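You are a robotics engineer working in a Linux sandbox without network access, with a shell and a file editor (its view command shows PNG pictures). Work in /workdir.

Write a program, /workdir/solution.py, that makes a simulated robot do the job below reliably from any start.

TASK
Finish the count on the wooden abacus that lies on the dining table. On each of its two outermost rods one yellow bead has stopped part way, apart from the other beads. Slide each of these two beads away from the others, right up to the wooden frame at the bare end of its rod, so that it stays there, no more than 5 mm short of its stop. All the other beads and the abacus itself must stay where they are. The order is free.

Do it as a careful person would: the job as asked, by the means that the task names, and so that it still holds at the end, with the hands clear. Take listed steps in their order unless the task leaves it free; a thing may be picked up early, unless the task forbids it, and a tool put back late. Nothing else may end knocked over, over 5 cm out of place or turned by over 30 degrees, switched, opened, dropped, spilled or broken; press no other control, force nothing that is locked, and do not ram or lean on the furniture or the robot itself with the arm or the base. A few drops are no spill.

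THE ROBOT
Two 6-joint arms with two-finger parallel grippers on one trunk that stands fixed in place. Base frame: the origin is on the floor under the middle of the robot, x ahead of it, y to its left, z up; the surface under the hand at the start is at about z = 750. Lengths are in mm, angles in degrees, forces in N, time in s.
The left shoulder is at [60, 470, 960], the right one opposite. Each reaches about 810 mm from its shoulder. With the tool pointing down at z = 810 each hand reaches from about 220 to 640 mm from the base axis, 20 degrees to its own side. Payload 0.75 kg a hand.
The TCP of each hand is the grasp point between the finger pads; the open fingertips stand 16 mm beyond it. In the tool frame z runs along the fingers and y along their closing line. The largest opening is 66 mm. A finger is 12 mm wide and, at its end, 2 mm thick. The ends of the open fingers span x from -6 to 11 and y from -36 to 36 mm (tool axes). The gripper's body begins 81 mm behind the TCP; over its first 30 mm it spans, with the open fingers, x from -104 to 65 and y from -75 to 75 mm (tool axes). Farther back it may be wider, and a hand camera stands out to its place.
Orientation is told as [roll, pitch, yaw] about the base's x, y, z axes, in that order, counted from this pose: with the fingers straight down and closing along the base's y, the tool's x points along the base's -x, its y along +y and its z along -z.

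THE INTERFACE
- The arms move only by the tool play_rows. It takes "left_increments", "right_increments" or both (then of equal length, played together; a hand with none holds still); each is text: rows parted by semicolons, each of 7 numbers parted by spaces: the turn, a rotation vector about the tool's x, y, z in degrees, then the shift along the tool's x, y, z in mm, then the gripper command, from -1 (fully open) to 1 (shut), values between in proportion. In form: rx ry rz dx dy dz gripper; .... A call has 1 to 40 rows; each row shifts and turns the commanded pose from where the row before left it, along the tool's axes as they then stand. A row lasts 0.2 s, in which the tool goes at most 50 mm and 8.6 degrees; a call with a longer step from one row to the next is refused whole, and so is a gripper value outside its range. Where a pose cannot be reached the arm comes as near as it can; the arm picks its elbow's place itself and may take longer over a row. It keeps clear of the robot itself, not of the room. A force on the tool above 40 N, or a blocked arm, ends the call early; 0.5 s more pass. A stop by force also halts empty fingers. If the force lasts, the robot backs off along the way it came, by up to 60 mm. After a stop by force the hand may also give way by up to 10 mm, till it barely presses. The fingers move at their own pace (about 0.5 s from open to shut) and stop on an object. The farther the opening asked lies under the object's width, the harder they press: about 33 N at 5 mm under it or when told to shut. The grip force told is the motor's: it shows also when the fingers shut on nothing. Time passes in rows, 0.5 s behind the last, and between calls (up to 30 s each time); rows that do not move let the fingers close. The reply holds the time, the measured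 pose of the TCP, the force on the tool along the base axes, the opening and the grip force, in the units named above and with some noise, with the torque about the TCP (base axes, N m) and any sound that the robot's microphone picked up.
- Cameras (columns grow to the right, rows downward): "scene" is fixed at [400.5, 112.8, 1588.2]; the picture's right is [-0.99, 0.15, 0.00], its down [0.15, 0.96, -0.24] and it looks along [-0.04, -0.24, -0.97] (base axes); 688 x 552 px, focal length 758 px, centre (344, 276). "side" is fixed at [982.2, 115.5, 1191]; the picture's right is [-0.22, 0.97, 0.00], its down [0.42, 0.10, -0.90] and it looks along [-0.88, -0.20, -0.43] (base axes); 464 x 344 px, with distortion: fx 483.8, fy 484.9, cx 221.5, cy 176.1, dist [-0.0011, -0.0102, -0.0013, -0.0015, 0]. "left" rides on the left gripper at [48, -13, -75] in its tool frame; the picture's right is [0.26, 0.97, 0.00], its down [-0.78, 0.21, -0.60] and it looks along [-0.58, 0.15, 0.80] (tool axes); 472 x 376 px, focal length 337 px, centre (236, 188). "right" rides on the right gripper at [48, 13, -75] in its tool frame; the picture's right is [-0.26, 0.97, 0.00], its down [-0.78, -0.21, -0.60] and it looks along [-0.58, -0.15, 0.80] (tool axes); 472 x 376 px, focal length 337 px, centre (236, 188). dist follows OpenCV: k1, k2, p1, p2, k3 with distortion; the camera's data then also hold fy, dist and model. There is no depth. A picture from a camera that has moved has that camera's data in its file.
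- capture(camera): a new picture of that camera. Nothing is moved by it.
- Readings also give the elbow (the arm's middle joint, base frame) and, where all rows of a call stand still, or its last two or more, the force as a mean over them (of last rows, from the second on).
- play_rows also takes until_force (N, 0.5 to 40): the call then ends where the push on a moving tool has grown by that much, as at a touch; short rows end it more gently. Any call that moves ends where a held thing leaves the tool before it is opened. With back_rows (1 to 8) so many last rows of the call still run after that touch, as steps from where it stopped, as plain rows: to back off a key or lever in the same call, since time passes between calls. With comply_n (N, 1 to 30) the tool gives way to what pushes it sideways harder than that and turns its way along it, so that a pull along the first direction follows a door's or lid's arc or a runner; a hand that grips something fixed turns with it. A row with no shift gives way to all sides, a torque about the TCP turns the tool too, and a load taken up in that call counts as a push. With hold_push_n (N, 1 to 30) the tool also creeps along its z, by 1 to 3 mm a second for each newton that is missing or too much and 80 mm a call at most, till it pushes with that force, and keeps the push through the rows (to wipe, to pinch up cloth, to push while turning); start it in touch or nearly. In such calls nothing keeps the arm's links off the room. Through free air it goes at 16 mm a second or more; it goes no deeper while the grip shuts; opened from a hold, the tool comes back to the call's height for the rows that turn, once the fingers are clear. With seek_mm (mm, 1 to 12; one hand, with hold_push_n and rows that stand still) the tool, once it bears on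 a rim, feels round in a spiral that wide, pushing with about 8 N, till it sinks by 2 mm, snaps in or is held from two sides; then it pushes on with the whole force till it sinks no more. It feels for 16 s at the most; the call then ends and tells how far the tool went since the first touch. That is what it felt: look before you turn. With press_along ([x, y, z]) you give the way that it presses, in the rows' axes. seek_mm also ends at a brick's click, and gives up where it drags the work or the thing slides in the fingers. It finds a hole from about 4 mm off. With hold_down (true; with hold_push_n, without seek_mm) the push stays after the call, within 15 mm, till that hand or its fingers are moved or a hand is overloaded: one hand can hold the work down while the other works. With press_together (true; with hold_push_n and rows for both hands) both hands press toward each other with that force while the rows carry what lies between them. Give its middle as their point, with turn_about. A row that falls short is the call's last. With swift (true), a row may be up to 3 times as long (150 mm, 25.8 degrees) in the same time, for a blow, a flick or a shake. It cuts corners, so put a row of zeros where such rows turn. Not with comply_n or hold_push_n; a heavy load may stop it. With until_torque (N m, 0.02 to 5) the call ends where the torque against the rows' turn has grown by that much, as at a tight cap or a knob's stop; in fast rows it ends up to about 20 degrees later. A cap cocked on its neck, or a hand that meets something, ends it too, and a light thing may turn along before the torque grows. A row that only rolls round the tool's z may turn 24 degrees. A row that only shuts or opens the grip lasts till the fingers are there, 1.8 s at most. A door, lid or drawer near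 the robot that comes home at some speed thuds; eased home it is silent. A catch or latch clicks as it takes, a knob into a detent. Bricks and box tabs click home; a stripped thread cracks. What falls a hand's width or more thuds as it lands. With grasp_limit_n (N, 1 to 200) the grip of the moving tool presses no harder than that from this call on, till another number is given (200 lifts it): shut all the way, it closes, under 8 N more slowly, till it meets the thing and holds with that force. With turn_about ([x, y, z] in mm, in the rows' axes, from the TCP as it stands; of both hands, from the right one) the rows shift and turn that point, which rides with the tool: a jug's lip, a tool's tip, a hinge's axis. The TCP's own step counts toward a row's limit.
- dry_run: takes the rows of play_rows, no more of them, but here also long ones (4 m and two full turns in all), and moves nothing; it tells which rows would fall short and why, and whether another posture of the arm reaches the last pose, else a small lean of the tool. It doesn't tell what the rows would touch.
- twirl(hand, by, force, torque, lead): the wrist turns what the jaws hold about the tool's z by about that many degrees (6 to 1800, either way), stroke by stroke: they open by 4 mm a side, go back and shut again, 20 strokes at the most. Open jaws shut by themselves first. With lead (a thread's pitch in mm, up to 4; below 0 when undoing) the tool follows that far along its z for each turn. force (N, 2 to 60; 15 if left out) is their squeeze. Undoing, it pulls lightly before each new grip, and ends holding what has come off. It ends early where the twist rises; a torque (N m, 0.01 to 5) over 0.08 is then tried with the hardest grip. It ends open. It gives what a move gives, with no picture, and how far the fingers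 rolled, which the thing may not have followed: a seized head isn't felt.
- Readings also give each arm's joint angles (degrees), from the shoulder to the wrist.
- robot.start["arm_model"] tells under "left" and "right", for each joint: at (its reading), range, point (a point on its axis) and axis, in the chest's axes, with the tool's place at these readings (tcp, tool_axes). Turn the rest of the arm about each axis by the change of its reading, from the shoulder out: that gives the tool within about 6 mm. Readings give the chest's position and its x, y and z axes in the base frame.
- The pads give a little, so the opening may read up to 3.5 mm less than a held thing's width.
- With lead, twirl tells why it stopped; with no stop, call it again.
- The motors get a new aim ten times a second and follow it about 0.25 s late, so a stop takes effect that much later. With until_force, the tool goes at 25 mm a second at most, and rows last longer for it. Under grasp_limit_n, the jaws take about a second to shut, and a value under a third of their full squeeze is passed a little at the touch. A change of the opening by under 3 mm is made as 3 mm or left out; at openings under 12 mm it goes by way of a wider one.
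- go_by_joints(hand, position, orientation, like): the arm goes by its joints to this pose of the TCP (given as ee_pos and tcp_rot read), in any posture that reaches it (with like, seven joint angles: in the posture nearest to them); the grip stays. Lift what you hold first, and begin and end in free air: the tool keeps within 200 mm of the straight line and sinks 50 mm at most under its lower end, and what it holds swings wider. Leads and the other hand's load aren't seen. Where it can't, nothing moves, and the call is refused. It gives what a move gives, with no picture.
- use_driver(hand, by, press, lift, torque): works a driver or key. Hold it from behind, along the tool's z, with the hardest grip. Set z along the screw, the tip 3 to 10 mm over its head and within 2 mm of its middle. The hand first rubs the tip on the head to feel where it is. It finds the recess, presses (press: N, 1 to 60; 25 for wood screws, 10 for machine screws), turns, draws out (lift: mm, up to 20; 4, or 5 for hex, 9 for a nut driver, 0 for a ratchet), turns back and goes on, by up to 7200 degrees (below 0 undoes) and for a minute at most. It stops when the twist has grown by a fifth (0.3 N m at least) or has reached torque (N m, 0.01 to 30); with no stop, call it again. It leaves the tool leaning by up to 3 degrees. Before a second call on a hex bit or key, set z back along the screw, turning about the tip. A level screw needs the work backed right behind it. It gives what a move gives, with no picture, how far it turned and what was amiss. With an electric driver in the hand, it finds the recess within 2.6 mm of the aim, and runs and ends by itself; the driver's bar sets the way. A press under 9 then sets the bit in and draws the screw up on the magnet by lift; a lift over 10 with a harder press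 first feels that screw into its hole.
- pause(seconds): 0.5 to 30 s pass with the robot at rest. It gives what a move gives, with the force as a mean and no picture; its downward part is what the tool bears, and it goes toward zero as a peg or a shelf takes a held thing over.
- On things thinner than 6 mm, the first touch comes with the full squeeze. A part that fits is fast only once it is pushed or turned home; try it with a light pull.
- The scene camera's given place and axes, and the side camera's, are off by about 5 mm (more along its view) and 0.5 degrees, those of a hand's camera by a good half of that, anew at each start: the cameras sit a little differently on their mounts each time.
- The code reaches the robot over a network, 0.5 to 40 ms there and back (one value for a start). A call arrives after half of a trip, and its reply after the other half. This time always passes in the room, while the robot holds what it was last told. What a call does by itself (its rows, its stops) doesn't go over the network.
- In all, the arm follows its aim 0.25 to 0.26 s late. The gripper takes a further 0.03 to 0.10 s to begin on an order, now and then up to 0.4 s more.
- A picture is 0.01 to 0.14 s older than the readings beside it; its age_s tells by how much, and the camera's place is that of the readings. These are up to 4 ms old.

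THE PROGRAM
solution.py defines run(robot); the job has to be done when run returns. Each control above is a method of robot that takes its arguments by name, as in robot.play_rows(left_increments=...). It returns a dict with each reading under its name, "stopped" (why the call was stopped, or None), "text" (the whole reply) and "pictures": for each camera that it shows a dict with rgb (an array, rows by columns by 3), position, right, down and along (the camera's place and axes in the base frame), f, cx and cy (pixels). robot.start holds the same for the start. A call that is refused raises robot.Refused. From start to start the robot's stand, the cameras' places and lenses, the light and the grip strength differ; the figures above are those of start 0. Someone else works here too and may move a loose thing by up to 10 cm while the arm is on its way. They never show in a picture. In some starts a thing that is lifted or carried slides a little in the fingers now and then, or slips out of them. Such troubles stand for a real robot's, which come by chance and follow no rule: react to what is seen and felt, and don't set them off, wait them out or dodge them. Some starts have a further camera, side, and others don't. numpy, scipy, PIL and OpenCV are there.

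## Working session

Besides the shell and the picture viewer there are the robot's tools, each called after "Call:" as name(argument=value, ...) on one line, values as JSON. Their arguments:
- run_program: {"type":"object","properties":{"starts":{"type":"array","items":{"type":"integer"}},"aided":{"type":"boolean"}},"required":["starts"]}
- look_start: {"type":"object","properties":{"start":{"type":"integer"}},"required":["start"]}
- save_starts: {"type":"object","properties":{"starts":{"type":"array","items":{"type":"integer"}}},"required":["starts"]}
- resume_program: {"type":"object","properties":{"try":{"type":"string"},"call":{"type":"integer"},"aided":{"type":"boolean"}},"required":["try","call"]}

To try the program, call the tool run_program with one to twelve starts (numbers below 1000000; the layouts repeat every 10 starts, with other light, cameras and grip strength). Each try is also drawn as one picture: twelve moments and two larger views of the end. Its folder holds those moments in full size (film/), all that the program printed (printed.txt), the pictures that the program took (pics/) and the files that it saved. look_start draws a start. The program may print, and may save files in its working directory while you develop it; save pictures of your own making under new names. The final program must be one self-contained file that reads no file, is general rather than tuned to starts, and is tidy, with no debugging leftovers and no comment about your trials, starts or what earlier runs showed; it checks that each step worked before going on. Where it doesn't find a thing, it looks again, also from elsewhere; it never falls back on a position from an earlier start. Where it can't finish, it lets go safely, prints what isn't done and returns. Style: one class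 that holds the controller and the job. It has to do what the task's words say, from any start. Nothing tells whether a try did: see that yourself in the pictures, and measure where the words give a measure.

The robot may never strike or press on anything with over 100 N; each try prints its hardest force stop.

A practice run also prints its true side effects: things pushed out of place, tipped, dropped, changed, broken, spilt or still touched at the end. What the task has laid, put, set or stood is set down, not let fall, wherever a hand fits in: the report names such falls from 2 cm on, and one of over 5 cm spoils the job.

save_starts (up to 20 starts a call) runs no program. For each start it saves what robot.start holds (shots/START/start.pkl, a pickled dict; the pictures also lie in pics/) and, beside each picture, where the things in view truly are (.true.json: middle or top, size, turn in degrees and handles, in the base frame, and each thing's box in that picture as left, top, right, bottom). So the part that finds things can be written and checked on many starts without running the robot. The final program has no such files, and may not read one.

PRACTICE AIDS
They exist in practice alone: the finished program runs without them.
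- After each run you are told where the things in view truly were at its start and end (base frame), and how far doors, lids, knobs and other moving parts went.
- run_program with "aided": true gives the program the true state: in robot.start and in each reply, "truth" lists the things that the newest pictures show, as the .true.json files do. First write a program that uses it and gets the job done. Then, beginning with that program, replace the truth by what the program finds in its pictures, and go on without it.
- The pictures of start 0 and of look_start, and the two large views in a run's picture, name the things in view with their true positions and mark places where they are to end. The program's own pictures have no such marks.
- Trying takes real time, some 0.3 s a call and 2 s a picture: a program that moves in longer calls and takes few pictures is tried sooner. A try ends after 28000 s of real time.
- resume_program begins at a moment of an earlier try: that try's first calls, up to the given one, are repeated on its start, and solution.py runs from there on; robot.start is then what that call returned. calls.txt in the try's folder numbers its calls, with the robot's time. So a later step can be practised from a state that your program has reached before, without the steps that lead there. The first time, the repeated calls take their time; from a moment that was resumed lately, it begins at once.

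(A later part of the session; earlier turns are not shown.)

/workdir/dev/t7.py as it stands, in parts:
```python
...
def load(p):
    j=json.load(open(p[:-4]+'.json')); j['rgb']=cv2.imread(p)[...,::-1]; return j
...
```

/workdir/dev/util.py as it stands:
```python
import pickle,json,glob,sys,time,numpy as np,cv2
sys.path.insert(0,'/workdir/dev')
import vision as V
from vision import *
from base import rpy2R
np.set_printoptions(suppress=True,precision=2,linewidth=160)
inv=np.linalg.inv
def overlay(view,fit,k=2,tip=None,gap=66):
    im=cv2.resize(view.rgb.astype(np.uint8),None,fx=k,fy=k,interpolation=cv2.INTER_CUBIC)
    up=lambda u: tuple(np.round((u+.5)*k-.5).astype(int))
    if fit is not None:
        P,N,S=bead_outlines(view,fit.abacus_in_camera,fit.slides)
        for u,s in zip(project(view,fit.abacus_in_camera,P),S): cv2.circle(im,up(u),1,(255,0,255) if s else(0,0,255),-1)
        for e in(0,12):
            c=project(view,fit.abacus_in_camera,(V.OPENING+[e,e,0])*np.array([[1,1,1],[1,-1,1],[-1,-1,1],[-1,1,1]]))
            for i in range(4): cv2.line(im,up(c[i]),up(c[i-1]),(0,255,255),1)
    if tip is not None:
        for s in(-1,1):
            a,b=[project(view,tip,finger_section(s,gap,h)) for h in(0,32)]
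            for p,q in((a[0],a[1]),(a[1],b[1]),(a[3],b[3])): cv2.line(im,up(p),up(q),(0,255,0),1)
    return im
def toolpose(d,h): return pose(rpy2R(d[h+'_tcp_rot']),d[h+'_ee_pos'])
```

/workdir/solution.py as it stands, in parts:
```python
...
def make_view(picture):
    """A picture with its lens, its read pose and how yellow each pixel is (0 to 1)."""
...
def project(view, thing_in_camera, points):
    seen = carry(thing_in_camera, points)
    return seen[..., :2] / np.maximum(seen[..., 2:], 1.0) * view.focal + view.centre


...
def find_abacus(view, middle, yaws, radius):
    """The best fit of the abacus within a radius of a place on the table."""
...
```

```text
start 734567: the program ran to its end; ended at 67 s after 69 calls; force stops 0; side effects: none; picture: runs/015_start734567/film.png
truly, at the start (base frame, mm): bead 1 of the ones middle [437.0, 60.0, 769.0], slid to 35.0 (shut 0.0, open 60.0); bead 1 of the ten thousands middle [437.0, -60.0, 769.0], slid to 35.0 (shut 0.0, open 60.0); bead 3 of the ten thousands middle [379.0, -60.0, 769.0], slid to 0.0 (shut 0.0, open 60.0); bead 4 of the ten thousands middle [367.0, -60.0, 769.0], slid to 0.0 (shut 0.0, open 60.0); bead 2 of the ten thousands middle [390.0, -60.0, 769.0], slid to 0.0 (shut 0.0, open 60.0); bead 5 of the ten thousands middle [356.0, -60.0, 769.0], slid to 0.0 (shut 0.0, open 60.0); bead 6 of the ten thousands middle [344.0, -60.0, 769.0], slid to 0.0 (shut 0.0, open 60.0); bead 7 of the ten thousands middle [333.0, -60.0, 769.0], slid to 0.0 (shut 0.0, open 60.0); bead 8 of the ten thousands middle [321.0, -60.0, 769.0], slid to 0.0 (shut 0.0, open 60.0); bead 9 of the ten thousands middle [310.0, -60.0, 769.0], slid to 0.0 (shut 0.0, open 60.0); bead 7 of the ones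 middle [333.0, 60.0, 769.0], slid to 0.0 (shut 0.0, open 60.0); bead 10 of the ten thousands middle [298.0, -60.0, 769.0], slid to 0.0 (shut 0.0, open 60.0); bead 8 of the ones middle [321.0, 60.0, 769.0], slid to 0.0 (shut 0.0, open 60.0); bead 6 of the ones middle [344.0, 60.0, 769.0], slid to 0.0 (shut 0.0, open 60.0); bead 9 of the ones middle [310.0, 60.0, 769.0], slid to 0.0 (shut 0.0, open 60.0); bead 5 of the ones middle [356.0, 60.0, 769.0], slid to 0.0 (shut 0.0, open 60.0)
truly, at the end (base frame, mm): bead 1 of the ones middle [462.0, 60.0, 769.0], slid to 59.9 (shut 0.0, open 60.0); bead 1 of the ten thousands middle [461.0, -60.0, 769.0], slid to 59.4 (shut 0.0, open 60.0); sour cherry middle [584.0, -263.0, 763.0], turned -140.0 degrees; sour cherry middle [584.0, -289.0, 763.0], turned 130.0 degrees; sour cherry middle [584.0, -237.0, 763.0], turned 41.0 degrees; sour cherry middle [584.0, -211.0, 763.0], turned 176.0 degrees; bead 2 of the ones middle [390.0, 60.0, 769.0], slid to 0.0 (shut 0.0, open 60.0); bead 3 of the ones middle [379.0, 60.0, 769.0], slid to 0.0 (shut 0.0, open 60.0); bead 4 of the ones middle [367.0, 60.0, 769.0], slid to 0.0 (shut 0.0, open 60.0); bead 5 of the ones middle [356.0, 60.0, 769.0], slid to 0.0 (shut 0.0, open 60.0); bead 2 of the ten thousands middle [390.0, -60.0, 769.0], slid to 0.0 (shut 0.0, open 60.0); bead 3 of the ten thousands middle [379.0, -60.0, 769.0], slid to 0.0 (shut 0.0, open 60.0); bead 4 of the ten thousands middle [367.0, -60.0, 769.0], slid to 0.0 (shut 0.0, open 60.0); bead 6 of the ones middle [344.0, 60.0, 769.0], slid to 0.0 (shut 0.0, open 60.0); bead 5 of the ten thousands middle [356.0, -60.0, 769.0], slid to 0.0 (shut 0.0, open 60.0); bead 7 of the ones middle [333.0, 60.0, 769.0], slid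 to 0.0 (shut 0.0, open 60.0)
truly, parts that move: bead 1 of the ones slides from 0 (shut) to 60 (open) mm: 35 at the start, 35 to 59.9 on the way, 59.9 at the end; bead 1 of the ten thousands slides from 0 (shut) to 60 (open) mm: 35 at the start, 35 to 59.4 on the way, 59.4 at the end; bead 3 of the ten thousands slides from 0 (shut) to 60 (open) mm: 0 at the start, 0 to 0 on the way, 0 at the end; bead 4 of the ten thousands slides from 0 (shut) to 60 (open) mm: 0 at the start, 0 to 0 on the way, 0 at the end; bead 2 of the ten thousands slides from 0 (shut) to 60 (open) mm: 0 at the start, 0 to 0 on the way, 0 at the end; bead 5 of the ten thousands slides from 0 (shut) to 60 (open) mm: 0 at the start, 0 to 0 on the way, 0 at the end; bead 6 of the ten thousands slides from 0 (shut) to 60 (open) mm: 0 at the start, 0 to 0 on the way, 0 at the end; bead 7 of the ten thousands slides from 0 (shut) to 60 (open) mm: 0 at the start, 0 to 0 on the way, 0 at the end
The right bead is at the frame, about 1 mm from its stop.
The left bead is at the frame, about 0 mm from its stop.
```

```bash
cd /workdir && cat > dev/t11.py <<'EOF'
import sys; sys.path.insert(0,'dev')
from t7 import *
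tiles=[]
for d in sorted(glob.glob('runs/015_*')):
    ps=sorted(glob.glob(d+'/pics/*_scene.png')); out=[]; fits=[]
    for p in (ps[1],ps[-1]):
        v=make_view(load(p)); f=find_abacus(v,np.array([450.,0]),np.arange(-12,13,6),200.); fits.append(f)
        g=np.mgrid[-95:95:1.2,-105:105:1.2].transpose(1,2,0); g=np.dstack([g[...,1],-g[...,0],0*g[...,0]])
        u=project(v,fits[0].abacus_in_camera,g).astype(np.float32)
        out.append(cv2.remap(load(p)['rgb'].copy(),u[...,0],u[...,1],cv2.INTER_CUBIC))
    D=inv(fits[0].abacus_in_camera)@fits[1].abacus_in_camera
    print(d[9:],'shift',D[:2,3].round(1),'yaw %.2f'%np.degrees(np.arctan2(D[1,0],D[0,0])),'q %.2f'%fits[1].quality)
    tiles.append(np.hstack(out+[np.clip(2*np.abs(out[0].astype(int)-out[1]),0,255).astype(np.uint8)]))
cv2.imwrite('dev/o.png',np.vstack([np.hstack(tiles[i:i+3]) for i in range(0,12,3)])[...,::-1])
EOF
python dev/t11.py; md5sum solution.py runs/015_start2040/solution.py
```

```text
start10828 shift [-0.1  0.1] yaw 0.02 q 0.98
start11939 shift [ 0. -0.] yaw -0.00 q 1.00
start2040 shift [-0. -0.] yaw 0.01 q 0.94
start3151 shift [-0. -0.] yaw 0.02 q 0.95
start4262 shift [ 0. -0.] yaw -0.02 q 0.98
start52344 shift [0. 0.] yaw -0.00 q 0.97
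start5373 shift [-0.1  0. ] yaw 0.02 q 1.00
start6484 shift [-0.2  0.1] yaw 0.02 q 1.00
start734567 shift [0. 0.] yaw 0.02 q 0.96
start7595 shift [-0.  0.] yaw 0.03 q 0.99
start8606 shift [ 0.1 -0.1] yaw 0.02 q 0.99
start9717 shift [-0. -0.] yaw -0.02 q 0.97
23fbd8fa048e5c2d8a422dad288ccb16  solution.py
23fbd8fa048e5c2d8a422dad288ccb16  runs/015_start2040/solution.py
```

View /workdir/dev/o.png

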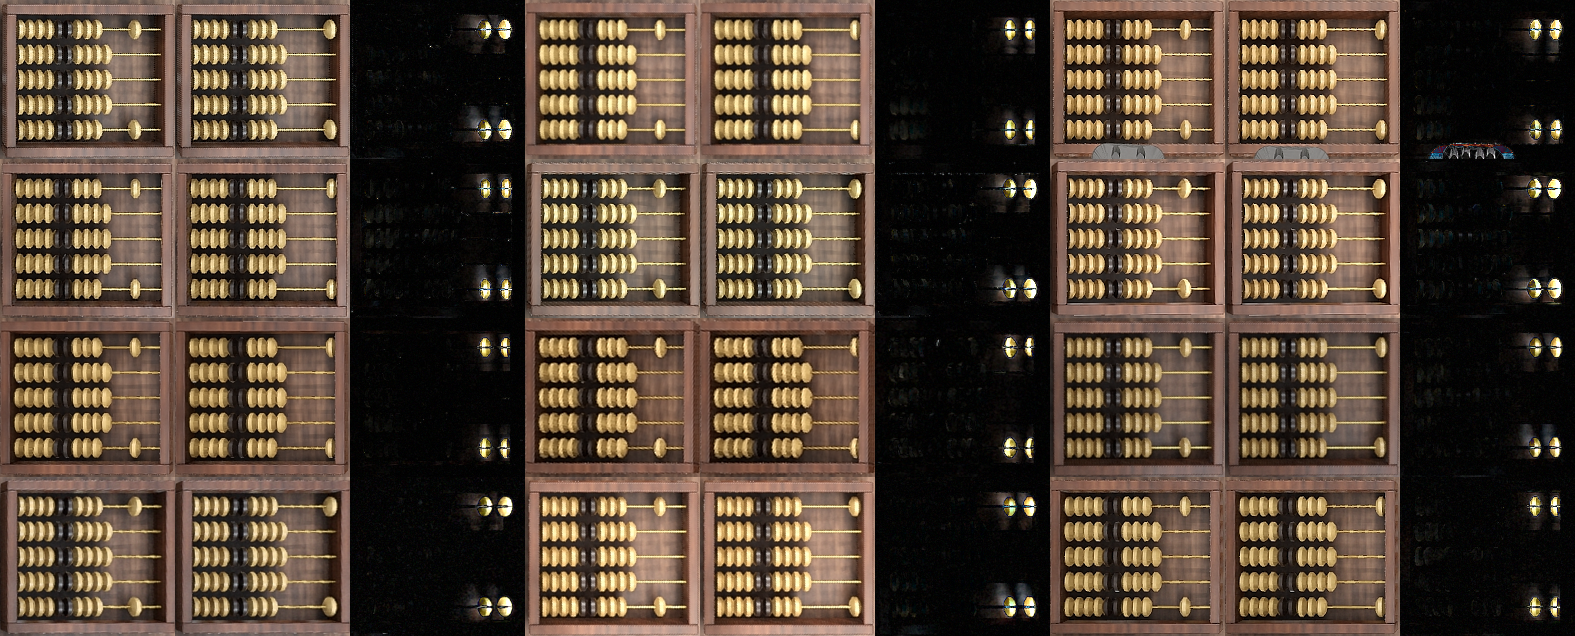

